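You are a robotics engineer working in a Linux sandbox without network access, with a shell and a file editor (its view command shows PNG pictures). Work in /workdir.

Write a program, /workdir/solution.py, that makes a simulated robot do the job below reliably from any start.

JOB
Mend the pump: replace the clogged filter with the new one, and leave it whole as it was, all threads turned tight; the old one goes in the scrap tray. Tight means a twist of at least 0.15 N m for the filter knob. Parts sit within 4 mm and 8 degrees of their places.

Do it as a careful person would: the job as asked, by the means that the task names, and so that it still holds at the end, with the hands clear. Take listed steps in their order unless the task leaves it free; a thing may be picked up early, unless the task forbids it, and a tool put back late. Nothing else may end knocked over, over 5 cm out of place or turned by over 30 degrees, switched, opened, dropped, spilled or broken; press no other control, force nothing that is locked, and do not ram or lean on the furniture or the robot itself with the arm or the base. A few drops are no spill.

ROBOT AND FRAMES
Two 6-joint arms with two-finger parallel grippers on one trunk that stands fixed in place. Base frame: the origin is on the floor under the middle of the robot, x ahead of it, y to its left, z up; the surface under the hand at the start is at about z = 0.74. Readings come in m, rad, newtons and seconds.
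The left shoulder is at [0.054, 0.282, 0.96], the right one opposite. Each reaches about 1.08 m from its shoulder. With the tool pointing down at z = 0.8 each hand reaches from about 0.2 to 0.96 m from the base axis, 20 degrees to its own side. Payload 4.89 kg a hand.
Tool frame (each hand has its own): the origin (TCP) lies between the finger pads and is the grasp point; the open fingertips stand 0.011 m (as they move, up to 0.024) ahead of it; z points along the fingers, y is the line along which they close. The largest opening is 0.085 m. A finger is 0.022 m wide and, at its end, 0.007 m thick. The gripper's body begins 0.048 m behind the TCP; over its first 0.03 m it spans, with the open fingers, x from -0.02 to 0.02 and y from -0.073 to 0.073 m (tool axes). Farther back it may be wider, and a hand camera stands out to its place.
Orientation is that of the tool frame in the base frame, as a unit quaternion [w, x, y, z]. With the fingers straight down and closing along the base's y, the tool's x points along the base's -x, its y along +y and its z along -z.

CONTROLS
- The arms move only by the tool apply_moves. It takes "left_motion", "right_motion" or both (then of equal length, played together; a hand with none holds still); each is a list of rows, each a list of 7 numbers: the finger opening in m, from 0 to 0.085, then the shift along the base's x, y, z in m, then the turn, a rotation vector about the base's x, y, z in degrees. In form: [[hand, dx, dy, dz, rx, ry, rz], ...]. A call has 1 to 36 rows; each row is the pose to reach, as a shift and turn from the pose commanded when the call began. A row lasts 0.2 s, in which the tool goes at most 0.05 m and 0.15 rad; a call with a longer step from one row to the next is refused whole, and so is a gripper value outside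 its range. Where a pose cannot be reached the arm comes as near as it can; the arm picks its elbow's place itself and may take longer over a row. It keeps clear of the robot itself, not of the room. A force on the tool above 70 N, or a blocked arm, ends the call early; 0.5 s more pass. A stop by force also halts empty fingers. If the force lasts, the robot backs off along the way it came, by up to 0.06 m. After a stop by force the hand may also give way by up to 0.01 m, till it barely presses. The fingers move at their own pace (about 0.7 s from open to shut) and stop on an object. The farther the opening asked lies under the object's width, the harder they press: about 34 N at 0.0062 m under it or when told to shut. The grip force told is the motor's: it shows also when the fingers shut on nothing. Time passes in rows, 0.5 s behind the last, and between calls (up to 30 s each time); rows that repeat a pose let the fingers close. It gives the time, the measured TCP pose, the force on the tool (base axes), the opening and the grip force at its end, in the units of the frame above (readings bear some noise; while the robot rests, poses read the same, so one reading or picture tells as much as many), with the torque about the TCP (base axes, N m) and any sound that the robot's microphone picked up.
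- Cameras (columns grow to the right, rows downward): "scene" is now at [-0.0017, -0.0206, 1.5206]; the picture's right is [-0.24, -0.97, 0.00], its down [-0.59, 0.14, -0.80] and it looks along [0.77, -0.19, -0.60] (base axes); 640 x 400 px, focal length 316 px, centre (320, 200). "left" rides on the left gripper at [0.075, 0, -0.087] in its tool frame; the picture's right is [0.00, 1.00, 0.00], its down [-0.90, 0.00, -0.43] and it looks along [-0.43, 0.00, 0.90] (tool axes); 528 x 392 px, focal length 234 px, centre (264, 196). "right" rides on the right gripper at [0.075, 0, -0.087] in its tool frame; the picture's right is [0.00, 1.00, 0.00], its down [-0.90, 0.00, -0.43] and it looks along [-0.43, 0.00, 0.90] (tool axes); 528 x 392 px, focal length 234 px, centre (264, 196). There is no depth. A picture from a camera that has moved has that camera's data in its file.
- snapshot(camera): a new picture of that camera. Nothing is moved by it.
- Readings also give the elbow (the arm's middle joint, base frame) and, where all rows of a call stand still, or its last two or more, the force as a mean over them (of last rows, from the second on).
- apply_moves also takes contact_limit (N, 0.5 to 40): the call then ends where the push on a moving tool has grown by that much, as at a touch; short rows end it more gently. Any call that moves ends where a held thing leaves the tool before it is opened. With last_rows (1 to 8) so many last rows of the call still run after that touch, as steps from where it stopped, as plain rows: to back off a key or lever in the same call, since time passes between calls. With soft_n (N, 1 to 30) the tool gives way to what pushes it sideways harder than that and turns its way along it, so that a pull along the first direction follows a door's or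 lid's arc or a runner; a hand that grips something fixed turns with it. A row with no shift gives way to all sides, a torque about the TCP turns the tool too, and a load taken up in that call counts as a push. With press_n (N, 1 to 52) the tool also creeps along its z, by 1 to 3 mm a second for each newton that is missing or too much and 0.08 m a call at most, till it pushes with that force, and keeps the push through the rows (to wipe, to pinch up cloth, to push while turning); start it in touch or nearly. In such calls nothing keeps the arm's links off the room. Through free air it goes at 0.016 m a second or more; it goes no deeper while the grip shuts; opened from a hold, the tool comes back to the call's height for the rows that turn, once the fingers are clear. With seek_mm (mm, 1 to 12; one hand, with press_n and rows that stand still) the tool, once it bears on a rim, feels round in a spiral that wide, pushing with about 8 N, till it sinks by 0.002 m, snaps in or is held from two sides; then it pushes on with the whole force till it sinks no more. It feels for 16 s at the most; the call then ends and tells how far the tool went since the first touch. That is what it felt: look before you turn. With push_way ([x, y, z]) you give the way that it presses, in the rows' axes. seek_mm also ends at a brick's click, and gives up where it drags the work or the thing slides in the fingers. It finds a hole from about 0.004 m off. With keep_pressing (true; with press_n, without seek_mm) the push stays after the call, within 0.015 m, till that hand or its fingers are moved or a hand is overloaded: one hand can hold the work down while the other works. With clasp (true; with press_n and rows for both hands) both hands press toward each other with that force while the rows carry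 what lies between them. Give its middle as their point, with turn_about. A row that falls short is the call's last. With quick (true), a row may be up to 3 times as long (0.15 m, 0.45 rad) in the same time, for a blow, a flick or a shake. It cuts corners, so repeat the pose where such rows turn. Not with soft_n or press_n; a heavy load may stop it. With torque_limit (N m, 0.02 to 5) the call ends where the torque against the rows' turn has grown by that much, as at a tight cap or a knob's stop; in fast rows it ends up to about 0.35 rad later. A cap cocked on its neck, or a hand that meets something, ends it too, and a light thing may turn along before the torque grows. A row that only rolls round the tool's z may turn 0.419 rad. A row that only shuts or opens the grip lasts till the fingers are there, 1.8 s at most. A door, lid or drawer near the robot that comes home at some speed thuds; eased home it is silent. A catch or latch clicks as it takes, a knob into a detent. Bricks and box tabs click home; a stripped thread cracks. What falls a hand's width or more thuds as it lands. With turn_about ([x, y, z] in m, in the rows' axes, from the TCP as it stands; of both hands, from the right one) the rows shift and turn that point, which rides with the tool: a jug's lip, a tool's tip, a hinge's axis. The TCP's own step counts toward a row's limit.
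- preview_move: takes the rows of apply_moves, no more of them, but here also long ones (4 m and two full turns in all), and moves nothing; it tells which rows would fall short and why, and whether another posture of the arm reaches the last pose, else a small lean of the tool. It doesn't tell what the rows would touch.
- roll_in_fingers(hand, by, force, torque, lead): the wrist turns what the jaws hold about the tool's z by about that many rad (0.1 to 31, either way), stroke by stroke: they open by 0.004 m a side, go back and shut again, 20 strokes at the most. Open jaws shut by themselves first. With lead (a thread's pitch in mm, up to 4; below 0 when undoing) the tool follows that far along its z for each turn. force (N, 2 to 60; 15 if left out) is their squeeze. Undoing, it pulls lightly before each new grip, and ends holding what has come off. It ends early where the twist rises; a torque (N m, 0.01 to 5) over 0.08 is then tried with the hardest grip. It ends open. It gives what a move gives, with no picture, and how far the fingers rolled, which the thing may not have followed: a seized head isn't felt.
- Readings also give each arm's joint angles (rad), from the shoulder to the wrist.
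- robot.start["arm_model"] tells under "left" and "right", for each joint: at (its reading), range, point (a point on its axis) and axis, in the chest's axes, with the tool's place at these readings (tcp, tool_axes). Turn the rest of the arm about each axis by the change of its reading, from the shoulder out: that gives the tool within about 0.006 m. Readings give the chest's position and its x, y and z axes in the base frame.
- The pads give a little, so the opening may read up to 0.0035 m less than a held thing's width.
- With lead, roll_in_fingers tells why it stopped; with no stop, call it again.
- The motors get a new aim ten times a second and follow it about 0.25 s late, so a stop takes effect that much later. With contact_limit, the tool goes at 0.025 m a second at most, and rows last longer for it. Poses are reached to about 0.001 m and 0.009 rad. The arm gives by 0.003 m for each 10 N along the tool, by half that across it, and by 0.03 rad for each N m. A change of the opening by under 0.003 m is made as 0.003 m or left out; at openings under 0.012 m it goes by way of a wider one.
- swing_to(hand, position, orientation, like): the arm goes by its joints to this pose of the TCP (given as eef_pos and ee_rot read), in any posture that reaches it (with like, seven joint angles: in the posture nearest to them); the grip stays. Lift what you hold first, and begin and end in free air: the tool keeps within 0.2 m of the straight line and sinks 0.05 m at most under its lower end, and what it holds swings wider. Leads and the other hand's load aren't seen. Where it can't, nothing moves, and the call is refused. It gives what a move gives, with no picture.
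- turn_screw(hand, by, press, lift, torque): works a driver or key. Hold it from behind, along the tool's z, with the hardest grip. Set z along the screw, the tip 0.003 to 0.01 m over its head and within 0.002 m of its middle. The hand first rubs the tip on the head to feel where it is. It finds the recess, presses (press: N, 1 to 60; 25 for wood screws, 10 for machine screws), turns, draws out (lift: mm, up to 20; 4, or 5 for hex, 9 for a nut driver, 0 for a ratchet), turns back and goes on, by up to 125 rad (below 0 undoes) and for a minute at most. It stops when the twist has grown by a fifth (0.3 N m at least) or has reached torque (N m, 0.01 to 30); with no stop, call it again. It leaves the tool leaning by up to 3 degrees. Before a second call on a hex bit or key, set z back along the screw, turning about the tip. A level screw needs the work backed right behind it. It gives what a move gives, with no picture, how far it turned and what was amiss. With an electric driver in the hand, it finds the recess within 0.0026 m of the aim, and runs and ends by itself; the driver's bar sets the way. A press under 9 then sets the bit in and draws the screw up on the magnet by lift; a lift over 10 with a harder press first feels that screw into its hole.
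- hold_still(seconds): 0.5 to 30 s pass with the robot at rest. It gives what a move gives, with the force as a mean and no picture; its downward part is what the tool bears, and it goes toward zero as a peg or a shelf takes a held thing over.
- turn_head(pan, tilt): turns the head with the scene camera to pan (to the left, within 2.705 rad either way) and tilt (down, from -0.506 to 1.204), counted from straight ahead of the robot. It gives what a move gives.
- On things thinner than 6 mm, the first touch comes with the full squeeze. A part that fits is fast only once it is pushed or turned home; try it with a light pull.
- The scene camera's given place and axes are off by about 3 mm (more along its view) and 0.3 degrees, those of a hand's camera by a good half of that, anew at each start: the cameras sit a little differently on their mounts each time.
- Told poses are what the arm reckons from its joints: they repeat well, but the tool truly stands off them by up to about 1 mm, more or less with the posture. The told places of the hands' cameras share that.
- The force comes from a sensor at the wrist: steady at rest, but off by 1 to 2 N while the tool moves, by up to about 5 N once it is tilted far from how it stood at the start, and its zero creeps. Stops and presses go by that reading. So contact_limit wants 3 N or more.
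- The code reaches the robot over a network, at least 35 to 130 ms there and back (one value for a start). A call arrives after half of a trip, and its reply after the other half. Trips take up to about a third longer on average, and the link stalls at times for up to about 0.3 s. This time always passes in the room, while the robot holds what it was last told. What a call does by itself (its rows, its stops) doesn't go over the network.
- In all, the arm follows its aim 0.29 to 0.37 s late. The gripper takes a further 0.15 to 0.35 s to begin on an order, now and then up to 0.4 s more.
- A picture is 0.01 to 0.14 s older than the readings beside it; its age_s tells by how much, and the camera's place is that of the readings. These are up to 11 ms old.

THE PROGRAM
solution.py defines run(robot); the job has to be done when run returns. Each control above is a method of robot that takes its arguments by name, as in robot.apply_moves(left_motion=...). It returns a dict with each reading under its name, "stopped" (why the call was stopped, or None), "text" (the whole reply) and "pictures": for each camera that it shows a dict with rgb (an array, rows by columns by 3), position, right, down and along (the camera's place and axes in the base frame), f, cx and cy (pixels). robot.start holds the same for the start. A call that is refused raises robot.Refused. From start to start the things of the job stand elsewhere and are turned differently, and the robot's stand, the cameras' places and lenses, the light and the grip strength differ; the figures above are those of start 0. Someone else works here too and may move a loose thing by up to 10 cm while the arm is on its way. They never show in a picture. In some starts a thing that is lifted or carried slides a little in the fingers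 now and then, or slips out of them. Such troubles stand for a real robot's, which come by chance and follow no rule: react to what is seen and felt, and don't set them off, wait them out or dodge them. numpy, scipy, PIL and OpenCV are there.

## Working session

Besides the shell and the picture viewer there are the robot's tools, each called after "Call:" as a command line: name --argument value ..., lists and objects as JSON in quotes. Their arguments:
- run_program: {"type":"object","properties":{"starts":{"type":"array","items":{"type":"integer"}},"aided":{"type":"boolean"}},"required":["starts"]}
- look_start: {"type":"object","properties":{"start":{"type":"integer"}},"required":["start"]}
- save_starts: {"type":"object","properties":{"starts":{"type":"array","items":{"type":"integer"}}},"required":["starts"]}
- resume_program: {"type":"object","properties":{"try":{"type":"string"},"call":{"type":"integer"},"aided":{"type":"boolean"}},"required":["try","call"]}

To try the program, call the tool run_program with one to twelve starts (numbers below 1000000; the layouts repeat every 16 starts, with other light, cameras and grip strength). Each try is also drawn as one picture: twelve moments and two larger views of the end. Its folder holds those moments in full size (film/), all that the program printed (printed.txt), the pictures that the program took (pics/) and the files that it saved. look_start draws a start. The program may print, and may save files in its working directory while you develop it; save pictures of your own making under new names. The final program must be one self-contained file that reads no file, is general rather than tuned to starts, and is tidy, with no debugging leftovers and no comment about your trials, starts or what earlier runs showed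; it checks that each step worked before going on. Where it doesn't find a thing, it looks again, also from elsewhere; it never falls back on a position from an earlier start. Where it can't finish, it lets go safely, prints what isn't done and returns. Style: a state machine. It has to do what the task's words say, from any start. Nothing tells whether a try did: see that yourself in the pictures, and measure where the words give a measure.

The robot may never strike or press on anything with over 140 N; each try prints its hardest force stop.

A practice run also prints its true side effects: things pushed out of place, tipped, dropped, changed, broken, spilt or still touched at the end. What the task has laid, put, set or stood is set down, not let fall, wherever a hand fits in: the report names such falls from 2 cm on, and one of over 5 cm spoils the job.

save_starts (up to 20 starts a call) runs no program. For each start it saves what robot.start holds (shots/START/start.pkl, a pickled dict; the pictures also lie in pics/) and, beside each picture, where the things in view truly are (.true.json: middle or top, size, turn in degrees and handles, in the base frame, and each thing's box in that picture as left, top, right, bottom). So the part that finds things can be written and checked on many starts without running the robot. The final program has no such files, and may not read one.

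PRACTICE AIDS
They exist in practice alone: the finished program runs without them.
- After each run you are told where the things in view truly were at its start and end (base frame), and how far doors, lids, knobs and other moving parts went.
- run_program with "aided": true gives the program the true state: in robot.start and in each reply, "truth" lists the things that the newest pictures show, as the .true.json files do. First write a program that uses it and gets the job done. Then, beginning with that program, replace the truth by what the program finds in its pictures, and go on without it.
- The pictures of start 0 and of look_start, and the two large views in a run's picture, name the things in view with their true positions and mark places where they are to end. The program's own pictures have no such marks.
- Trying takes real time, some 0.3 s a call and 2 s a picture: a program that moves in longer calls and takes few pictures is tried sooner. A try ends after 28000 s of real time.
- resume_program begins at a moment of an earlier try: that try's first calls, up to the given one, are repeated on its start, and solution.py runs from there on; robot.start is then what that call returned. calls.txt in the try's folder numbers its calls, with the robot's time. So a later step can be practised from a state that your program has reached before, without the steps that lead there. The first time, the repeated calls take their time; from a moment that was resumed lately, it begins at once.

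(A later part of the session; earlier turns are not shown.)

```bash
        """Stand the load on a free place where the hand that needs it next can take it."""
        hand, tilt = self.hand, round(self.hand.aim.tilt)
        takers = self.hands if hand.load.part is OLD else [self.main]
        for place, yaw in product(self.free_places(), (0, 90, -90, 150, -150)):
            stance = hand.stance_for(hand.load, place, TABLE, yaw, tilt)
            if hand.slack(stance.raised(.06)) > .02 and all(h.slack(Stance(place + .86 * UP)) > .02 for h in takers):
                self.set_down(place, yaw, tilt)
                return State.INSPECT
        raise GiveUp(f'there is no room for the {hand.load.part.name}')

    def scrap(self):
        if self.hand.load is None:
            self.pick_up(OLD, *self.plan_grasp(OLD, self.examine(OLD)))
        hand, tilt = self.hand, round(self.hand.aim.tilt)
        if self.tray_stance(hand, hand.load, tilt) is None:
            return State.PARK
        self.set_down(self.bench.tray, 0, tilt)
        return State.INSPECT

    def fetch(self):
        """Pick up the next part of the pump; it is fitted only from an upright, unslid grip of the main hand."""
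        wanted = MENDED[len(self.bench.stack)]
        part = self.part = PLATE if wanted is CAGE and self.bench.covered() else wanted
        pose = self.examine(part)
        if part is not wanted and not self.bench.covered() or part is CAGE and self.bench.covered():
            return State.FETCH
        if pose.axis[2] < .9:
            return State.STAND_UP
        hand, stance = self.plan_grasp(part, pose)
        self.pick_up(part, hand, stance)
        ready = hand is self.main and stance.tilt == 0 and not hand.load.slid and (part is wanted or hand.load.caged)
        return State.FIT if ready else State.PARK

    def stand_up(self):
        """Tip a toppled part a quarter turn toward upright, or first move it to where there is room for that."""
        part = self.part
        pose = self.bench.loose[part]
        plan = self.plan_tip(part, pose)
        if plan:
            hand, stance, tilt = plan
            self.pick_up(part, hand, stance)
            self.set_down(pose.centre, stance.yaw, tilt)
            return State.FETCH
        hand, stance = self.plan_grasp(part, pose)
        self.pick_up(part, hand, stance)
        for place, yaw in product(self.free_places()[::-1], (0, 45, -45, 90, -90, 135, -135)):
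            goal = hand.stance_for(hand.load, place, TABLE, yaw, stance.tilt)
            there = Pose(goal.carry(hand.load.pose.centre), goal.frame @ hand.load.pose.axis)
            if hand.slack(goal.raised(.06)) > .02 and self.plan_tip(part, there):
                self.set_down(place, yaw, stance.tilt)
                return State.FETCH
        return State.PARK

    def fit(self):
        """Bring the load over the rod, line it up by the picture and lower it home."""
        hand, bench, load = self.hand, self.bench, self.hand.load
        self.travel(hand.stance_for(load, bench.pump, ROD_TIP + .012, 0, 0))
        picture = hand.check_load()
        if load.slid or not self.locate_pump(picture) or load.caged and not hand.cage_hangs(picture):
            return State.PARK
        for gap in (.006, .002):
            miss = (bench.pump - hand.carried().centre) * FLAT
            hand.feel(hand.aim.shifted(miss + (ROD_TIP + gap - hand.lowest()) * UP))
        if load.part is KNOB:
            hand.feel(hand.aim.raised(-.008))
            hand.load = None
            bench.stack.append(KNOB)
            return State.TIGHTEN
        seated = self.slide_on(CAGE.seat if load.caged else load.part.seat)
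        bench.stack += [CAGE] * load.caged + [load.part]
        if not seated and hand.lowest() > ROD_TIP - .004:
            self.lift_off_rod()
            return State.PARK
        self.release()
        hand.move([Stance(hand.aim.position * FLAT + .92 * UP)], .02)
        return State.INSPECT

    def tighten(self):
        """Run the knob down its thread, then turn it by hand until the wrist feels the twist."""
        hand, pose = self.main, standing(KNOB, self.bench.pump, KNOB.seat)
        if hand.position[2] > .91:
            self.close_in(KNOB, pose, grasp_stance(KNOB, pose, 0, 0).raised(.002))
        for _ in range(3):
            stopped = hand.call('roll_in_fingers', hand=hand.side, by=31, force=20, lead=1., torque=.2)
            hand.resync()
            hand.opening = float(hand.read('gripper_width'))
            if stopped:
                break
        hand.grip(KNOB.jaws.open + .005)
        hand.move([hand.aim.raised(.03)])
        self.close_in(KNOB, pose, grasp_stance(KNOB, pose, 0, 0))
        hand.grip(KNOB.jaws.shut)
        hand.wait(1.)
        zero, twist = -hand.read('ft_torque')[2], 0.
        while twist < self.TWIST and hand.aim.yaw > -100:
            hand.play([hand.aim._replace(yaw=hand.aim.yaw - 3)] * 2)
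            twist = hand.read('ft_torque')[2] + zero
        self.tight = twist >= self.TWIST and hand.holds(KNOB.jaws)
        hand.grip(KNOB.jaws.open)
        hand.move([hand.aim.raised(.035)])
        return State.INSPECT if self.tight else State.UNSCREW

    def recover(self):
        """After a setback: stand a load down, or open and rise, and let things come to rest."""
        hand = self.hand
        if not self.calibrated:
            return State.FIND_PUMP
        if hand.load:
            hand.load.slid = True
            hand.move([hand.aim.raised(.02)])
            return State.PARK
        hand.grip(min(WIDE, max(hand.opening, float(hand.read('gripper_width')) + .02)))
        hand.move([hand.aim.raised(.04)], .02)
        hand.wait(2.)
        return State.INSPECT

    def finish(self):
        """See that the clogged filter lies in the tray, and take the hands away."""
        bench = self.bench
        picture = self.overview((bench.pump + bench.tray) / 2)
        tray = find_tray(picture, bench.tray, .2)
        bench.tray = bench.tray if tray is None else tray
        sightings = bench.sightings(picture, OLD, bench.tray, .1)
        if not any(score > .5 and bench.in_tray(pose.centre, .04) for score, pose in sightings):
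            del bench.loose[OLD]
            return State.INSPECT
        self.travel(self.hand.rest)
        return State.DONE

    # -- giving up

    def let_go(self):
        """Set down what is still held and lift the hand away."""
        hand = self.hand
        if hand is None:
            return
        if hand.load:
            hand.load = None
            hand.feel(hand.aim.raised(TABLE + .02 - hand.position[2]), pace=GENTLE)
        hand.grip(min(WIDE, float(hand.read('gripper_width')) + .02))
        hand.move([hand.aim._replace(position=hand.aim.position * FLAT + .96 * UP), hand.rest], .02)

    def undone(self):
        stack, loose = (self.bench.stack, self.bench.loose) if self.bench else ([], {})
        steps = [f'fitting the {part.name}' for i, part in enumerate(MENDED) if stack[:i + 1] != MENDED[:i + 1]]
        if OLD not in loose or not self.bench.in_tray(loose[OLD].centre):
            steps.insert(0, 'scrapping the clogged filter')
        return steps + ['tightening the knob'] * (not self.tight)


def run(robot):
    job = Job(robot)
    try:
        job.run()
        print('The pump is mended and the clogged filter is in the scrap tray.')
    except GiveUp as reason:
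        print(f'Giving up: {reason}. Not done: {", ".join(job.undone()) or "the last check"}.')
        with suppress(robot.Refused):
            job.let_go()
E
sed -i 's/^import copy$/import copy\nfrom contextlib import suppress/; s/^from itertools import product/from functools import lru_cache\nfrom itertools import product/' dev/vis.py
cat > dev/log.py <<'E'


# ======== development logging only
import pickle, time, traceback
_N = {'knob': 'filter knob', 'plate': 'filter end plate', 'cage': 'filter cage', 'old': 'clogged filter', 'new': 'new filter', 'tray': 'scrap tray', 'pump': 'bath water pump'}
_G = dict(truth={}, n=0, state='start', calls=0, job=None, t=0, last=None)
_KEY = {KNOB: 'knob', PLATE: 'plate', CAGE: 'cage', OLD: 'old', NEW: 'new'}
np.set_printoptions(precision=4, suppress=True, linewidth=200)
class Spy:
    def __init__(s, robot):
        s._r, s.start, s.Refused = robot, robot.start, robot.Refused; s._note(robot.start); _G['last'] = robot.start
    def _note(s, r):
        for t in r.get('truth') or []: _G['truth'][t['name']] = t
    def __getattr__(s, name):
        f = getattr(s._r, name)
        def call(**kw):
            r = f(**kw); s._note(r); _G['calls'] += 1
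            if name == 'snapshot':
                _G['n'] += 1; job = _G['job']; cam = kw['camera']; h = job and job.hand
                extra = dict(mount={x.side: x.mount for x in job.hands}, pump=job.bench and job.bench.pump, tray=job.bench and job.bench.tray,
                             stack=job.bench and [_KEY[p] for p in job.bench.stack], loose=job.bench and {_KEY[p]: tuple(q) for p, q in job.bench.loose.items()},
                             load=h and h.load and (_KEY[h.load.part], tuple(h.load.pose), h.load.marks)) if job else {}
                pickle.dump(dict(pic=r['pictures'][cam], truth=dict(_G['truth']), side=cam, call=_G['calls'], read={k: v for k, v in _G['last'].items() if k not in ('pictures', 'truth', 'arm_model')}, **extra),
                            open('%03d_%s%s.pkl' % (_G['n'], _G['state'], '_scene' * (cam == 'scene')), 'wb'))
            elif 't' in r:
                _G['t'] = r['t']; _G['last'] = r
                heard = [l for l in r['text'].split('\n') if 'heard' in l]
                if r['stopped'] or heard:
                    side = kw.get('hand') or ('left' if 'left_motion' in kw else 'right')
                    print('   #%d t%.0f' % (_G['calls'], r['t']), name[:5], [k for k in kw if k in ('press_n', 'seek_mm')] or '', str(r['stopped']).split('): ')[-1][:48], *heard, r[side + '_eef_pos'], r[side + '_force'])
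            return r
        return call
def _true(n):
    t = _G['truth'].get(_N[n]); return t and (np.array(t['centre']), t['tilt'])
def _wrap(cls, name, before=None, after=None):
    f = getattr(cls, name)
    def g(self, *a, **k):
        if before: before(self, *a)
        r = f(self, *a, **k)
        if after: after(self, r, *a)
        return r
    setattr(cls, name, g)
def _enter(name):
    def before(job):
        _G['state'] = name; _G['job'] = job
        if name != 'inspect': print('%s #%d t%.0f p%d' % (name.upper(), _G['calls'], _G['t'], _G['n']), (job.hand.load.part.name if job.hand and job.hand.load else job.part.name if name in ('search', 'stand_up') else ''))
    return before
for _s in State:
    if _s is not State.DONE: _wrap(Job, _s.name.lower(), _enter(_s.name.lower()))
def _err(n, c): t = _true(n); return '' if not t else 'err %s tilt %s' % (np.round((c - t[0]) * 1e3, 1), t[1])
_wrap(Job, 'inspect', after=lambda j, r: print('inspect p%d' % _G['n'], [_KEY[p] for p in j.bench.stack], j.bench.pump[:2], _err('pump', j.bench.pump + [.014, 0, .812])))
_wrap(Job, 'calibrate', after=lambda j, r: print('   main', j.main.side, 'mount', j.main.mount * 1e3))
_wrap(Bench, 'sightings', after=lambda b, r, pic, part, *a: print('   sight p%d' % _G['n'], _KEY[part], *(['%.2f' % r[0][0], r[0][1].centre.round(3), r[0][1].axis.round(2), _err(_KEY[part], r[0][1].centre), 'next %.2f' % max([s for s, q in r if q.axis @ r[0][1].axis < .9 or span(q.centre, r[0][1].centre) > .01] + [0])] if r else [])))
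_wrap(Hand, 'take_hold', after=lambda h, r, part, *a: print('   hold', _KEY[part], h.side, 'yaw %.0f tilt %.0f' % h.aim[1:], h.read('gripper_width'), h.read('grip_force'), h.load.pose.centre * 1e3, _err(_KEY[part], h.carried().centre)))
def _checked(h, pic):
    marks, clear = h.track(pic); d = np.linalg.norm(marks - h.load.marks, axis=1).max()
    print('   load p%d shift %.1f' % (_G['n'], d), 'SLID' * h.load.slid, '' if clear else 'unclear', _err(_KEY[h.load.part], h.carried().centre))
_wrap(Hand, 'check_load', after=_checked)
_wrap(Hand, 'cage_hangs', after=lambda h, r, pic: print('   cage hangs', r))
_wrap(Job, 'slide_on', before=lambda j, seat: print('   miss', ((j.hand.carried().centre - j.bench.pump)[:2] * 1e3).round(1)), after=lambda j, r, seat: print('   seated', r, '%.1f' % ((j.hand.lowest() - seat) * 1e3)))
_wrap(Job, 'tighten', after=lambda j, r: print('   tight', j.tight, 'yaw %.0f' % j.hand.aim.yaw))
_run = run
def main(robot): _run(robot)
def run(robot):
    t = time.process_time()
    try: main(Spy(robot))
    except Exception: print(traceback.format_exc())
    print('END t%.0f cpu %.0f' % (_G['t'], time.process_time() - t)); print(' ' * 1500)
E
cat > dev/mk.sh <<'E'
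#!/bin/sh
# mk.sh [extra files]: vis + ctl + extras -> solution.py
cd /workdir; cat dev/vis.py dev/ctl.py "$@" > solution.py; cat dev/vis.py dev/ctl.py > dev/sol.py; python -c "import ast;ast.parse(open('solution.py').read())"; wc -l solution.py
E
chmod +x dev/mk.sh; dev/mk.sh dev/log.py
cat > /tmp/t11.py <<'E'
import sys; sys.path.insert(0,'/workdir/dev')
from data import *
import sol as V, time
from sol import *
np.set_printoptions(precision=1,suppress=True,linewidth=250,floatmode='fixed',sign=' ')
cal=pickle.load(open('/tmp/cal.pkl','rb')); PART=dict(knob=KNOB,plate=PLATE,cage=CAGE,old=OLD,new=NEW); A={}; ims=[]
for n,pats in dict(new=['001_survey','new_near','survey_scene'],knob=['knob_parked','knob_near','knob_lost*','mid_scene'],plate=['plate_near','plate_lost2','mid_scene'],cage=['cage_near'],old=['old_parked','end2','mid_scene']).items():
  for pat in pats:
    for d in each(pat):
        side,off,p=cal[d['f'].rsplit('/',1)[0]]; part=PART[n]
        pic=picture(V,d,off*(d['side']==side)); b=Bench(p,p+[.02,-.185,0]); c=np.array(d['t'][n]['centre'])
        b.stack=[PART[k] for k in PART if span(np.array(d['t'][k]['centre']),p)<.01]
        b.loose={PART[k]:Pose(np.array(d['t'][k]['centre']),UP) for k in PART if PART[k] not in b.stack}
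        t=time.time(); r=b.sightings(pic,part,*((p,.68) if 'scene' in d['f'] else (c+[.01,.013,0],.17 if 'surv' not in pat else .36))); t=time.time()-t
        s,pose=r[0] if r else (0,Pose(c*0,UP)); nxt=max([s2 for s2,q in r if q.axis@pose.axis<.9 or span(q.centre,pose.centre)>.01]+[0]); e=np.linalg.norm(pose.centre-c)*1e3
        ok=e<(15 if 'scene' in d['f'] else 4) and (abs(np.degrees(np.arccos(pose.axis[2]))-d['t'][n]['tilt'])<10 or 'scene' in d['f'])
        if ok: A.setdefault((n,pat),[]).append([s,s-nxt,e,t])
        if not ok or 'lost' in pat or s<.6:
            print(d['name'],n,'%.2f next %.2f'%(s,nxt),(pose.centre-c)*1e3,pose.axis,d['t'][n]['tilt'])
            if r: ims.append(draw(V,d,pic,[(part,pose)],40,2.5,'%.2f'%s))
np.set_printoptions(precision=2)
for k,a in A.items(): a=np.array(a); print(k,len(a),a.min(0),a.max(0))
sheet(ims[:24],8,'/workdir/m1.png')
E
sed -i 's/def spots(picture, part, middle, reach, level, count=8)/def spots(picture, part, middle, reach, level)/; s/key=lambda peak: -response\[tuple(peak)\])\]\[:count\]/key=lambda peak: -response[tuple(peak)])]/' dev/vis.py; dev/mk.sh dev/log.py; python /tmp/t11.py
```

```text
1322 solution.py
1322 solution.py
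012_start10/026_new_near new 0.20 next 0.15 [-7.2 -8.6  2.2] [-0.7  0.7  0.0] 0
012_start9/026_new_near new 0.41 next 0.41 [  13.1 -114.1    2.3] [ 1.0 -0.0  0.0] 0
008_start11/002_survey_scene new 0.71 next 0.66 [  95.1 -733.5  -12.2] [-0.1  1.0  0.0] 0
008_start5/002_survey_scene new 0.57 next 0.55 [-2.5 -8.1  0.0] [ 0.0  0.0  1.0] 0
012_start11/002_survey_scene new 0.71 next 0.67 [  95.7 -733.9  -12.2] [-0.2  1.0  0.0] 0
012_start12/002_survey_scene new 0.58 next 0.54 [ 196.3 -723.8  -11.9] [ 0.8  0.6  0.0] 0
008_start5/013_knob_near knob 0.50 next 0.46 [-17.5 -21.5   6.4] [-0.8  0.6  0.0] 0
008_start5/016_knob_near knob 0.39 next 0.36 [-1.5 -0.4  0.5] [ 0.0  0.0  1.0] 0
008_start5/009_knob_lost knob 0.46 next 0.46 [-25.5  78.6   6.4] [-1.0  0.1  0.0] 0
008_start5/010_knob_lost_scene knob 0.89 next 0.87 [249.9 490.5  -7.5] [-0.2  1.0  0.0] 0
008_start5/011_knob_lost2 knob 0.38 next 0.37 [ 8.4  1.8  6.5] [-1.0 -0.1  0.0] 0
012_start14/009_knob_lost knob 0.20 next 0.15 [28.9 -7.1  0.5] [ 0.5 -0.8  0.0] 142
012_start14/010_knob_lost_survey knob 0.00 next 0.00 [-543.0 -257.0 -749.0] [ 0.0  0.0  1.0] 180
012_start14/011_knob_lost_scene knob 0.99 next 0.99 [ 3.8  2.0  0.0] [ 0.0  0.0 -1.0] 180
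012_start14/012_knob_lost2 knob 0.88 next 0.60 [ 1.2  1.4 -0.4] [ 0.0  0.0 -1.0] 180
012_start14/013_knob_lost3 knob 0.86 next 0.59 [ 1.1  1.6 -0.4] [ 0.0  0.0 -1.0] 180
012_start2/009_knob_lost knob 0.88 next 0.78 [ 0.8 -4.8  0.4] [ 1.0 -0.2  0.0] 90
012_start2/010_knob_lost_survey knob 0.96 next 0.83 [ 0.3  0.5  0.7] [ 1.0 -0.2  0.0] 85
012_start2/011_knob_lost_scene knob 0.99 next 0.99 [-2.5  3.2  0.5] [-1.0  0.2  0.0] 85
012_start2/012_knob_lost2 knob 0.87 next 0.76 [ 0.7  0.0  0.1] [ 1.0 -0.2  0.0] 85
012_start2/013_knob_lost3 knob 0.74 next 0.73 [ 0.5 -0.0 -0.0] [ 1.0 -0.2  0.0] 85
012_start11/024_mid_scene knob 0.92 next 0.86 [ 257.7 -591.8    6.6] [ 0.5  0.9  0.0] 0
012_start9/035_plate_near plate 0.00 next 0.00 [  8.5  -0.3 -37.8] [ 0.0  0.0 -1.0] 0
008_start14/017_plate_lost2 plate 0.88 next 0.36 [ 0.3  1.2  0.5] [ 0.0  0.0 -1.0] 180
012_start6/017_plate_lost2 plate -0.05 next 0.00 [ 65.5  40.4 -98.0] [ 0.0  0.0  1.0] 0
012_start10/024_mid_scene plate 0.99 next 0.99 [ 29.3   9.8 -37.9] [ 0.0  0.0  1.0] 0
012_start11/024_mid_scene plate 0.53 next 0.50 [ 178.1 -282.5  -20.0] [ 0.0  0.0  1.0] 0
012_start4/024_mid_scene plate 0.97 next 0.97 [ 21.1  10.4 -38.0] [ 0.0  0.0 -1.0] 0
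012_start8/024_mid_scene plate 0.97 next 0.97 [ 34.2  13.3 -38.1] [ 0.0  0.0 -1.0] 0
012_start3/049_cage_near cage 0.22 next 0.18 [  29.9  128.8    4.5] [ 1.0  0.1  0.0] 0
012_start3/051_cage_near cage 0.21 next 0.18 [13.2 -0.2  0.1] [ 0.0  0.0 -1.0] 0
008_start1/028_old_parked old 0.29 next 0.21 [ 48.1  18.3   1.8] [ 0.2  1.0  0.0] 0
008_start5/039_old_parked old 0.30 next 0.27 [  37.0 -152.8  -16.2] [ 0.7  0.7  0.0] 0
012_start10/023_old_parked old 0.38 next 0.31 [ 44.8  19.2   2.2] [-0.0  1.0  0.0] 0
012_start11/023_old_parked old 0.44 next 0.31 [  58.9 -154.7  -16.1] [ 1.0 -0.2  0.0] 0
012_start13/028_old_parked old 0.34 next 0.32 [  33.5 -156.5  -16.0] [ 1.0  0.2  0.0] 0
012_start4/023_old_parked old 0.42 next 0.35 [ 41.8 -18.4   1.9] [ 0.0  1.0  0.0] 0
012_start6/035_old_parked old 0.44 next 0.39 [  97.4 -157.6  -16.0] [ 1.0 -0.3  0.0] 0
012_start7/028_old_parked old 0.31 next 0.28 [72.8 36.4 -4.1] [ 0.0  0.0  1.0] 0
012_start8/023_old_parked old 0.37 next 0.34 [ 79.2 119.4  -2.1] [-0.0  1.0  0.0] 0
012_start9/023_old_parked old 0.32 next 0.30 [  33.0 -157.2  -16.1] [ 1.0  0.2  0.0] 0
008_start5/073_end2 old 0.48 next 0.45 [ 54.9 -95.6 -15.9] [ 0.0  1.0  0.0] 0
012_start10/050_end2 old 0.50 next 0.48 [ 43.2 -91.9 -15.8] [ 1.0  0.0  0.0] 0
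012_start11/050_end2 old 0.53 next 0.51 [ 25.0  26.8   2.1] [ 0.7  0.7  0.0] 0
012_start4/050_end2 old 0.57 next 0.52 [ 41.0 -92.4 -15.9] [ 1.0 -0.1  0.0] 0
012_start8/051_end2 old 0.51 next 0.50 [ 0.7 -2.5  2.1] [ 0.7  0.8  0.0] 0
008_start1/029_mid_scene old 0.80 next 0.80 [ -61.0 -422.1  -15.9] [-0.0  1.0  0.0] 0
008_start5/040_mid_scene old 0.76 next 0.66 [ -12.5 -334.1  -15.9] [-0.0  1.0  0.0] 0
012_start10/024_mid_scene old 0.71 next 0.61 [ -18.9 -304.0  -16.0] [-0.1  1.0  0.0] 0
012_start11/024_mid_scene old 0.59 next 0.58 [ -42.5 -431.7  -16.0] [ 0.5  0.8  0.0] 0
012_start12/029_mid_scene old 0.76 next 0.70 [ -87.7 -302.9  -15.9] [-0.3  1.0  0.0] 0
012_start13/029_mid_scene old 0.76 next 0.66 [ -55.0 -282.0  -16.0] [-0.2  1.0  0.0] 0
012_start3/029_mid_scene old 0.75 next 0.72 [ -93.1 -248.6  -15.8] [-0.4  0.9  0.0] 0
012_start4/024_mid_scene old 0.77 next 0.72 [-131.1 -279.7  -16.0] [-0.3  0.9  0.0] 0
012_start6/036_mid_scene old 0.74 next 0.69 [-137.7 -292.6  -16.0] [-0.3  1.0  0.0] 0
012_start7/029_mid_scene old 0.74 next 0.59 [ -88.8 -311.3  -16.0] [-0.3  1.0  0.0] 0
012_start8/024_mid_scene old 0.80 next 0.66 [-133.0 -282.0  -16.0] [-0.3  0.9  0.0] 0
012_start9/024_mid_scene old 0.73 next 0.67 [ -56.6 -296.2  -16.0] [-0.2  1.0  0.0] 0
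('new', '001_survey') 16 [ 0.88  0.08  0.11  0.13] [ 0.99  0.40  1.46  0.23]
('new', 'new_near') 11 [ 0.92  0.38  0.11  0.11] [ 0.99  0.73  2.98  0.18]
('new', 'survey_scene') 13 [ 0.57  0.00  1.96  0.15] [  0.96   0.24  12.22   0.23]
('knob', 'knob_parked') 14 [ 0.79  0.29  0.33  0.34] [ 0.90  0.42  1.19  0.43]
('knob', 'knob_near') 13 [ 0.39  0.03  0.43  0.31] [ 0.89  0.45  1.65  0.41]
('knob', 'knob_lost*') 7 [ 0.74  0.00  0.55  0.21] [ 0.99  0.28  4.27  0.37]
('knob', 'mid_scene') 11 [ 0.98  0.00  0.49  0.26] [ 1.00  0.01  9.30  0.34]
('plate', 'plate_near') 11 [ 0.94  0.47  0.38  0.07] [ 0.99  0.95  1.07  0.10]
('plate', 'plate_lost2') 1 [ 0.88  0.52  1.30  0.04] [ 0.88  0.52  1.30  0.04]
('plate', 'mid_scene') 8 [ 0.94  0.01  0.72  0.11] [  0.99   0.02  12.93   0.12]
('cage', 'cage_near') 6 [ 0.95  0.30  0.18  0.19] [ 0.97  0.30  1.22  0.34]
('old', 'old_parked') 2 [ 0.97  0.59  0.93  0.18] [ 0.98  0.60  1.29  0.19]
('old', 'end2') 7 [ 0.94  0.26  0.58  0.15] [ 0.97  0.36  2.94  0.21]
```

View /workdir/m1.png

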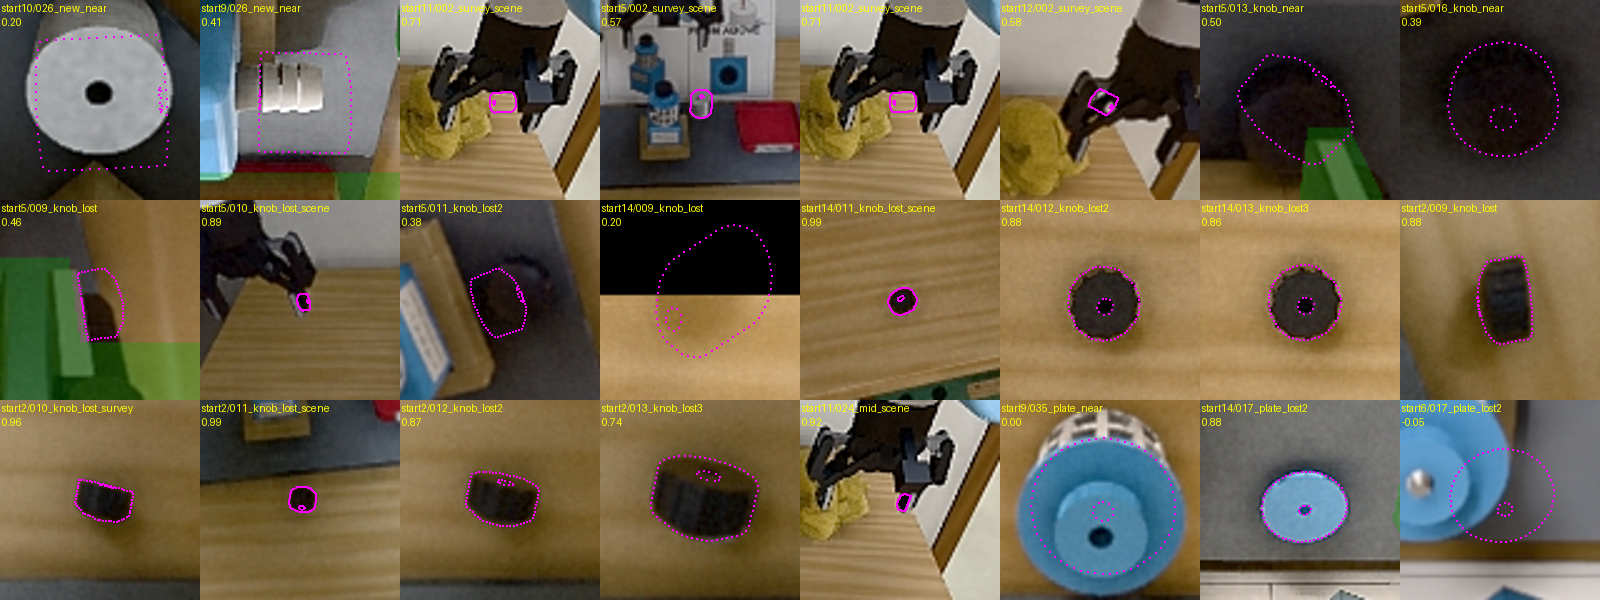

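```bash
cd /workdir && ls dev runs | head -80 && wc -l dev/*.py && cat dev/vis.py
```

```text
dev:
aided1.py
aided2.py
at.py
base.py
crop.py
ctl.py
data.py
e1.py
e2.py
e3.py
e4.py
e5.py
e6.py
e7.py
e8.py
e9.py
ik_test.py
log.py
mk.sh
mont.py
pk.py
sol.py
vis.py

runs:
002_start0
003_start0
004_start0
005_start0
006_start0
007_start0
008_start1
008_start11
008_start14
008_start5
009_start14
010_start0
011_start14
012_start10
012_start11
012_start12
012_start13
012_start14
012_start2
012_start3
012_start4
012_start6
012_start7
012_start8
012_start9
   227 dev/aided1.py
   259 dev/aided2.py
    16 dev/at.py
    62 dev/base.py
    12 dev/crop.py
   904 dev/ctl.py
    37 dev/data.py
    19 dev/e1.py
    19 dev/e2.py
    15 dev/e3.py
    30 dev/e4.py
    27 dev/e5.py
    17 dev/e6.py
    15 dev/e7.py
    25 dev/e8.py
    27 dev/e9.py
    34 dev/ik_test.py
    68 dev/log.py
    10 dev/mont.py
    12 dev/pk.py
  1254 dev/sol.py
   350 dev/vis.py
  3439 total
import copy
from contextlib import suppress
from dataclasses import dataclass, replace
from enum import Enum, auto
from functools import lru_cache
from itertools import product
from typing import NamedTuple

import cv2
import numpy as np
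from scipy.spatial.transform import Rotation

# ---------------------------------------------------------------- the kit (metres, base frame)

EX, EY, UP = np.eye(3)
FLAT = EX + EY
TABLE, BOARD, TRAY_FLOOR, NEST_TOP, BODY_TOP, ROD_TIP = .740, .754, .758, .778, .814, .871
BORE = .0035

# Weights on the step in log red, green and blue from the surroundings to a thing.
DARK, BLUE, WHITE, PALE, ANY = (-.4, -.35, -.25), (-.6, 0., .6), (.25, .25, .6), (.7, 0., -.4), None


class Pose(NamedTuple):
    centre: np.ndarray
    axis: np.ndarray    # from the foot to the top


class Jaws(NamedTuple):
    open: float         # to get round a part
    holding: float      # what the opening reads while it is held
    shut: float         # asked for to hold it


@dataclass(frozen=True, eq=False)
class Part:
    name: str
    points: np.ndarray  # its hull about its centre, with z along its axis
    tint: tuple
    seat: float = 0.    # height of its foot on the pump
    bores: tuple = ()   # the ends that show a hole: 1 top, -1 foot
    jaws: Jaws = None
    tips: float = 0.    # height of the fingertips above its foot

    @property
    def radius(self):
        return self.points[:, 0].max()

    @property
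    def height(self):
        return np.ptp(self.points[:, 2])


def circle(radius, z, n=48):
    angle = np.linspace(0, 2 * np.pi, n, endpoint=False)
    return np.stack([radius * np.cos(angle), radius * np.sin(angle), np.full(n, z)], 1)


def turned(*profile):
    """Hull points of a turned part from its (radius, height) profile."""
    return np.vstack([circle(r, h - profile[-1][1] / 2) for r, h in profile])


def corners(x, y, z):
    return np.array(list(product(x, y, z)))


KNOB = Part('knob', turned((.0153, 0), (.0155, .0125), (.01, .0165), (.002, .018)),
            DARK, .866, (-1,), Jaws(.05, .03, .02), .0025)
PLATE = Part('end plate', turned((.0248, 0), (.025, .001), (.025, .004), (.013, .014)),
             BLUE, .852, (1, -1), Jaws(.046, .026, .018), .0052)
CAGE = Part('cage', turned((.0235, 0), (.0235, .038)), WHITE, BODY_TOP, (1,), Jaws(.068, .047, .042), .016)
NEW = Part('new filter', turned((.019, 0), (.019, .034)), WHITE, BODY_TOP, (1, -1), Jaws(.056, .028, .022), .012)
OLD = replace(NEW, name='clogged filter', tint=ANY)
LABEL = Part('pump label', corners((-.0125, .0125), (-.021, .021), (.028,)), PALE, .7935)
MENDED = [NEW, CAGE, PLATE, KNOB]
PLATE_RIM = Jaws(.07, .05, .043)


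def unit(v):
    return v / np.linalg.norm(v, axis=-1, keepdims=True)


def span(a, b):
    """Level distance between two points."""
    return float(np.linalg.norm((a - b)[:2]))


def placed(points, pose):
    u = unit(np.cross(EY if abs(pose.axis[1]) < .7 else EX, pose.axis))
    return pose.centre + points @ np.array([u, np.cross(pose.axis, u), pose.axis])


def standing(part, place, level):
    return Pose(place * FLAT + (level + part.height / 2) * UP, UP)


def underside(part, pose):
    return placed(part.points, pose)[:, 2].min()


def tip_ahead(opening):
    """How far the fingertips stand ahead of the TCP."""
    return float(np.interp(opening, [0, .02, .03, .04, .05, .06, .07, .085],
                           [.0237, .0239, .0232, .0222, .0205, .0186, .0159, .0107]))


# ---------------------------------------------------------------- seeing

class Picture:
    """A camera picture with its geometry and a mask of the pixels that count."""

    def __init__(self, shot, correction=0.):
        self.axes = np.array([shot['right'], shot['down'], shot['along']], float)
        self.origin = np.array(shot['position'], float) + correction
        self.f, self.middle = shot['f'], np.array([shot['cx'], shot['cy']]) - .5
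        self.rgb = cv2.GaussianBlur(shot['rgb'].astype(np.float32), (0, 0), .6)
        self.clear = np.ones(self.rgb.shape[:2], np.uint8)

    def project(self, points):
        q = (points - self.origin) @ self.axes.T
        return self.middle + self.f * q[..., :2] / np.maximum(q[..., 2:], 1e-3)

    def seen_from(self, position, frame):
        """The same picture with its camera given in another frame."""
        other = copy.copy(self)
        other.origin, other.axes = (self.origin - position) @ frame, self.axes @ frame
        return other

    def without(self, *bodies):
        """The same picture with these convex bodies masked."""
        other = copy.copy(self)
        other.clear = self.clear.copy()
        for points in bodies:
            pixels = np.clip(self.project(points), -5000, 5000).round().astype(np.int32)
            cv2.fillConvexPoly(other.clear, cv2.convexHull(pixels), 0)
        return other

    def sample(self, pixels):
        """Log colour at a 2-D array of pixels, and which of them count."""
        grid = pixels.astype(np.float32)
        colour = cv2.remap(self.rgb, grid, None, cv2.INTER_LINEAR, borderMode=cv2.BORDER_REPLICATE)
        return np.log(colour + 12), cv2.remap(self.clear, grid, None, cv2.INTER_NEAREST) > 0

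    def colour(self, points):
        """Median log colour of the points."""
        colour, seen = self.sample(self.project(points)[None])
        return np.median(colour[seen] if seen.any() else colour[0], axis=0)

    def plan_view(self, middle, reach, level, cell):
        """Level grid of points round a place, with their log colours and mask."""
        steps = np.arange(-reach, reach, cell)
        points = middle * FLAT + np.stack(np.meshgrid(steps, steps, [level], indexing='ij'), -1)[:, :, 0]
        return (points, *self.sample(self.project(points)))


def gripper_shades(opening):
    """Convex bodies (tool axes) that cover the gripper in its own camera's view."""
    tip, half = tip_ahead(opening), opening / 2
    side = [corners((-.012, .012), (half, half + .009), (tip + .001, tip - .04)),
            corners((-.015, .015), (half + .001, half + .02), (tip - .036, tip - .05)),
            np.vstack([corners((-.02, .02), (half + .004, half + .038), (tip - .04, tip - .05)),
                       corners((-.02, .028), (.012, .078), (-.06, -.065))])]
    return side + [body * [1, -1, 1] for body in side] + [corners((-.02, .025), (-.04, .04), (-.046, -.065))]


def contrast(tint, step):
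    return np.linalg.norm(step, axis=-1) / 1.7 if tint is ANY else step @ np.array(tint)


def outline(picture, points, n):
    """Evenly spaced points on the silhouette of a convex body, and their outward normals in the picture."""
    pixels = picture.project(points)
    order = cv2.convexHull(pixels.astype(np.float32), returnPoints=False)[:, 0]
    order = np.append(order, order[0])
    sides = np.diff(pixels[order], axis=0)
    length = np.append(0, np.cumsum(np.linalg.norm(sides, axis=1)))
    at = (np.arange(n) + .5) / n * length[-1]
    normals = unit(sides[np.searchsorted(length, at) - 1]) @ np.array([[0, -1], [1, 0]])
    return np.stack([np.interp(at, length, c) for c in points[order].T], 1), normals


def find_edges(picture, points, normals, tint, reach):
    """Offset (pixels) and strength (0 to 1, NaN if masked) of the best edge along each normal."""
    t = np.arange(-np.ceil(reach) - 2, np.ceil(reach) + 2.1, .5)
    colour, seen = picture.sample(picture.project(points)[:, None] + t[:, None] * normals[:, None])
    step = contrast(tint, colour[:, :-4] - colour[:, 4:]) * (seen[:, :-4] & seen[:, 4:])
    t, rows, middle = t[2:-2], np.arange(len(points)), seen.shape[1] // 2
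    best = np.argmax(step * np.exp(-.5 * (t / reach) ** 2), axis=1)
    near = np.clip(best[:, None] + np.arange(-3, 4), 0, len(t) - 1)
    light = np.exp(2.2 * colour)    # lenses blur light, not its logarithm
    weight = (np.sum((light[:, :-4] - light[:, 4:]) ** 2, axis=-1) * (step > 0))[rows[:, None], near] + 1e-9
    strength = np.where(seen[:, middle - 2:middle + 3].all(1), np.clip(step[rows, best] / .25, 0, 1), np.nan)
    return (weight * t[near]).sum(1) / weight.sum(1), strength


def facing_end(picture, pose):
    return 1 if (picture.origin - pose.centre) @ pose.axis > 0 else -1


def end_ring(picture, part, pose, radius):
    """A circle on the end face that is turned to the camera."""
    return placed(circle(radius, facing_end(picture, pose) * part.height / 2), pose)


def match(picture, part, pose, reach, bore=False):
    """Compare a part's outline with the picture.

    Gives the outline's points, how far each moves outward (pixels) per shift, the offsets to the
    edges found, their weights, and the share of the visible outline that lies on an edge.
    """
    points, normals = outline(picture, placed(part.points, pose), 80)
    offset, strength = find_edges(picture, points, normals, part.tint, reach)
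    if bore and facing_end(picture, pose) in part.bores:
        hole = outline(picture, end_ring(picture, part, pose, BORE), 20)
        both = zip((points, normals, offset, strength), (*hole, *find_edges(picture, *hole, DARK, min(reach, 4))))
        points, normals, offset, strength = map(np.concatenate, both)
    score = np.nansum(strength * np.exp(-.5 * (offset / .9) ** 2)) / max(np.isfinite(strength).sum(), 32)
    weight = np.nan_to_num(strength) / (1 + (2 * offset / reach) ** 2) ** 2
    depth = np.maximum((points - picture.origin) @ picture.axes[2], .01)
    slope = np.sum(normals * (picture.project(points) - picture.middle), axis=1)
    pull = (picture.f * normals @ picture.axes[:2] - slope[:, None] * picture.axes[2]) / depth[:, None]
    return points, pull, offset, weight, score


def narrowing(reach):
    return [reach] * 2 + [max(reach / 2, 2.)] * 2 + [2.] * 3


def solve(jacobian, offset, weight, total):
    """One weighted least squares step for unknowns with a unit normal prior."""
    return np.linalg.solve(jacobian.T @ (weight[:, None] * jacobian) + np.eye(len(total)),
                           jacobian.T @ (weight * offset) - total)


def fit(picture, part, pose, shifts, turns=(), reach=6., bore=False):
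    """Slide a part's outline onto the picture's edges; gives the pose and its score.

    shifts and turns are the free directions and axes, each scaled by its expected error.
    """
    total = np.zeros(len(shifts) + len(turns))
    for reach in narrowing(reach):
        points, pull, offset, weight, score = match(picture, part, pose, reach, bore)
        columns = [pull @ s for s in shifts] + [np.sum(pull * np.cross(a, points - pose.centre), 1) for a in turns]
        step = solve(np.stack(columns, 1), offset, weight, total)
        total += step
        turn = Rotation.from_rotvec(step[len(shifts):] @ np.reshape(turns, (-1, 3)))
        pose = Pose(pose.centre + step[:len(shifts)] @ np.array(shifts), turn.apply(pose.axis))
    return pose, score


def level_shifts(error):
    return [error * EX, error * EY]


def calibrate(views, pump):
    """Pump axis and the camera's mounting error (tool axes) from (picture, tool rotation) views of the end plate."""
    total, place_error, mount_error = np.zeros(5), .01, .003
    for reach in narrowing(8.):
        rows = []
        for picture, rotation in views:
            place = pump + place_error * np.append(total[:2], 0) - mount_error * rotation @ total[2:]
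            pose = Pose(place + (PLATE.seat + PLATE.height / 2) * UP, UP)
            _, pull, offset, weight, score = match(picture, PLATE, pose, reach)
            rows.append((np.hstack([place_error * pull[:, :2], -mount_error * pull @ rotation]), offset, weight, [score]))
        jacobian, offset, weight, scores = map(np.concatenate, zip(*rows))
        total += solve(jacobian, offset, weight, total)
    return pump + place_error * np.append(total[:2], 0), mount_error * total[2:], scores.min()


def bore_darkness(picture, part, pose):
    """How much darker the middle of the facing end is than the face round it."""
    return float(np.mean(picture.colour(end_ring(picture, part, pose, .0075))
                         - picture.colour(end_ring(picture, part, pose, .0016))))


def pump_by_label(picture, pump):
    """The pump's axis from its label, and the score of that fit."""
    guesses = [Pose(pump + LABEL.seat * UP + shift * EX, -EX) for shift in (0, -.004, .004)]
    pose, score = max((fit(picture, LABEL, guess, level_shifts(.005), [.03 * UP], 4.) for guess in guesses),
                      key=lambda found: found[1])
    return pose.centre * FLAT, score


def spots(picture, part, middle, reach, level):
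    """Places on a level where something of the part's size and tint stands out on nearly all sides."""
    cell = .003
    points, colour, seen = picture.plan_view(middle, reach, level, cell)
    inner = cv2.GaussianBlur(colour, (0, 0), .3 * part.radius / cell)
    outer = cv2.GaussianBlur(colour, (0, 0), 1.)
    steps = []
    for offset in np.round(circle((part.radius + .6 * part.height + .004) / cell, 0, 8)[:, :2]).astype(int):
        step = contrast(part.tint, inner - np.roll(outer, offset, (0, 1)))
        steps.append(np.where(np.roll(seen, offset, (0, 1)), step, 9.))
    steps = np.sort(steps, axis=0)
    response = (np.where(seen & (steps[3] < 9), steps[1] + steps[3], 0) / 2).astype(np.float32)
    response = cv2.GaussianBlur(response, (0, 0), 1.5)
    peaks = np.argwhere((response == cv2.dilate(response, np.ones((9, 9)))) & (response > .12))
    return [points[tuple(peak)] for peak in sorted(peaks, key=lambda peak: -response[tuple(peak)])]


def resting_poses(picture, part, spot, level):
    """The ways in which a part seen at this spot may rest on a level."""
    axes = [UP] + [-UP] * (part.bores != (1, -1) or part is PLATE)
    if part is not PLATE:
        axes += list(circle(1, 0, 8)[:4 if part.bores == (1, -1) else 8])
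    for axis in axes:
        z = level + (part.height / 2 if axis[2] else part.radius)
        ray = spot - picture.origin
        yield Pose(picture.origin + ray * (z - picture.origin[2]) / ray[2], axis)


def settle(picture, part, pose, reach):
    """Fit a resting part; the score also weighs whether its facing end shows a hole where it should."""
    turns = [] if pose.axis[2] else [.4 * UP]
    pose, score = fit(picture, part, pose, level_shifts(.01) + [.001 * UP], turns, reach)
    sight = picture.origin - pose.centre
    legible = np.clip(2.5 * abs(unit(sight) @ pose.axis) - .5, 0, 1) * (picture.f * BORE / np.linalg.norm(sight) > 2)
    holed = np.clip((bore_darkness(picture, part, pose) - .1) / .25, 0, 1)
    return pose, score - .3 * legible * abs(holed - (facing_end(picture, pose) in part.bores))


def find_tray(picture, middle, reach):
    """The middle of the red tray, or None."""
    cell = .003
    points, colour, seen = picture.plan_view(middle, reach, (BOARD + NEST_TOP) / 2, cell)
    red = (colour[..., 0] - colour[..., 1:].max(-1) > .7) & seen
    count, _, boxes, _ = cv2.connectedComponentsWithStats(red.astype(np.uint8))
    trays = [box for box in boxes[1:] if .09 < min(box[2:4]) * cell and max(box[2:4]) * cell < .17 and box[4] * cell ** 2 > .005]
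    if not trays:
        return None
    left, top, width, height, _ = max(trays, key=lambda box: box[4])
    return (points[top, left] + points[top + height - 1, left + width - 1]) / 2 * FLAT


def find_pump(picture, middle, reach):
    """The place that looks most like the whole pump in its nest on the board, and how much it does."""
    def colour(*offsets):
        return np.mean([picture.plan_view(middle + [x, side * y, 0], reach, z, .003)[1]
                        for x, y, z in offsets for side in (1, -1)], axis=0)

    blue = colour((-.025, .012, .812), (-.02, .023, BODY_TOP), (-.019, .004, .856), (-.008, .02, .856))
    pale = colour((-.028, .012, .795), (-.028, .004, .787), (-.023, .004, .833), (-.02, .011, .833))
    dark = colour((0, .004, .882), (-.013, .004, .875))
    nest = colour((-.041, .02, .768), (-.036, .03, NEST_TOP))
    board = colour((-.065, .02, BOARD), (-.03, .06, BOARD))
    signs = [contrast(BLUE, blue - pale), contrast(DARK, dark - pale), contrast(DARK, board - pale), contrast(BLUE, board - nest)]
    likeness = np.prod(np.clip(signs, 0, 1), axis=0) ** .25
    best = np.unravel_index(np.argmax(likeness), likeness.shape)
    return picture.plan_view(middle, reach, 0., .003)[0][best], float(likeness[best])
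```

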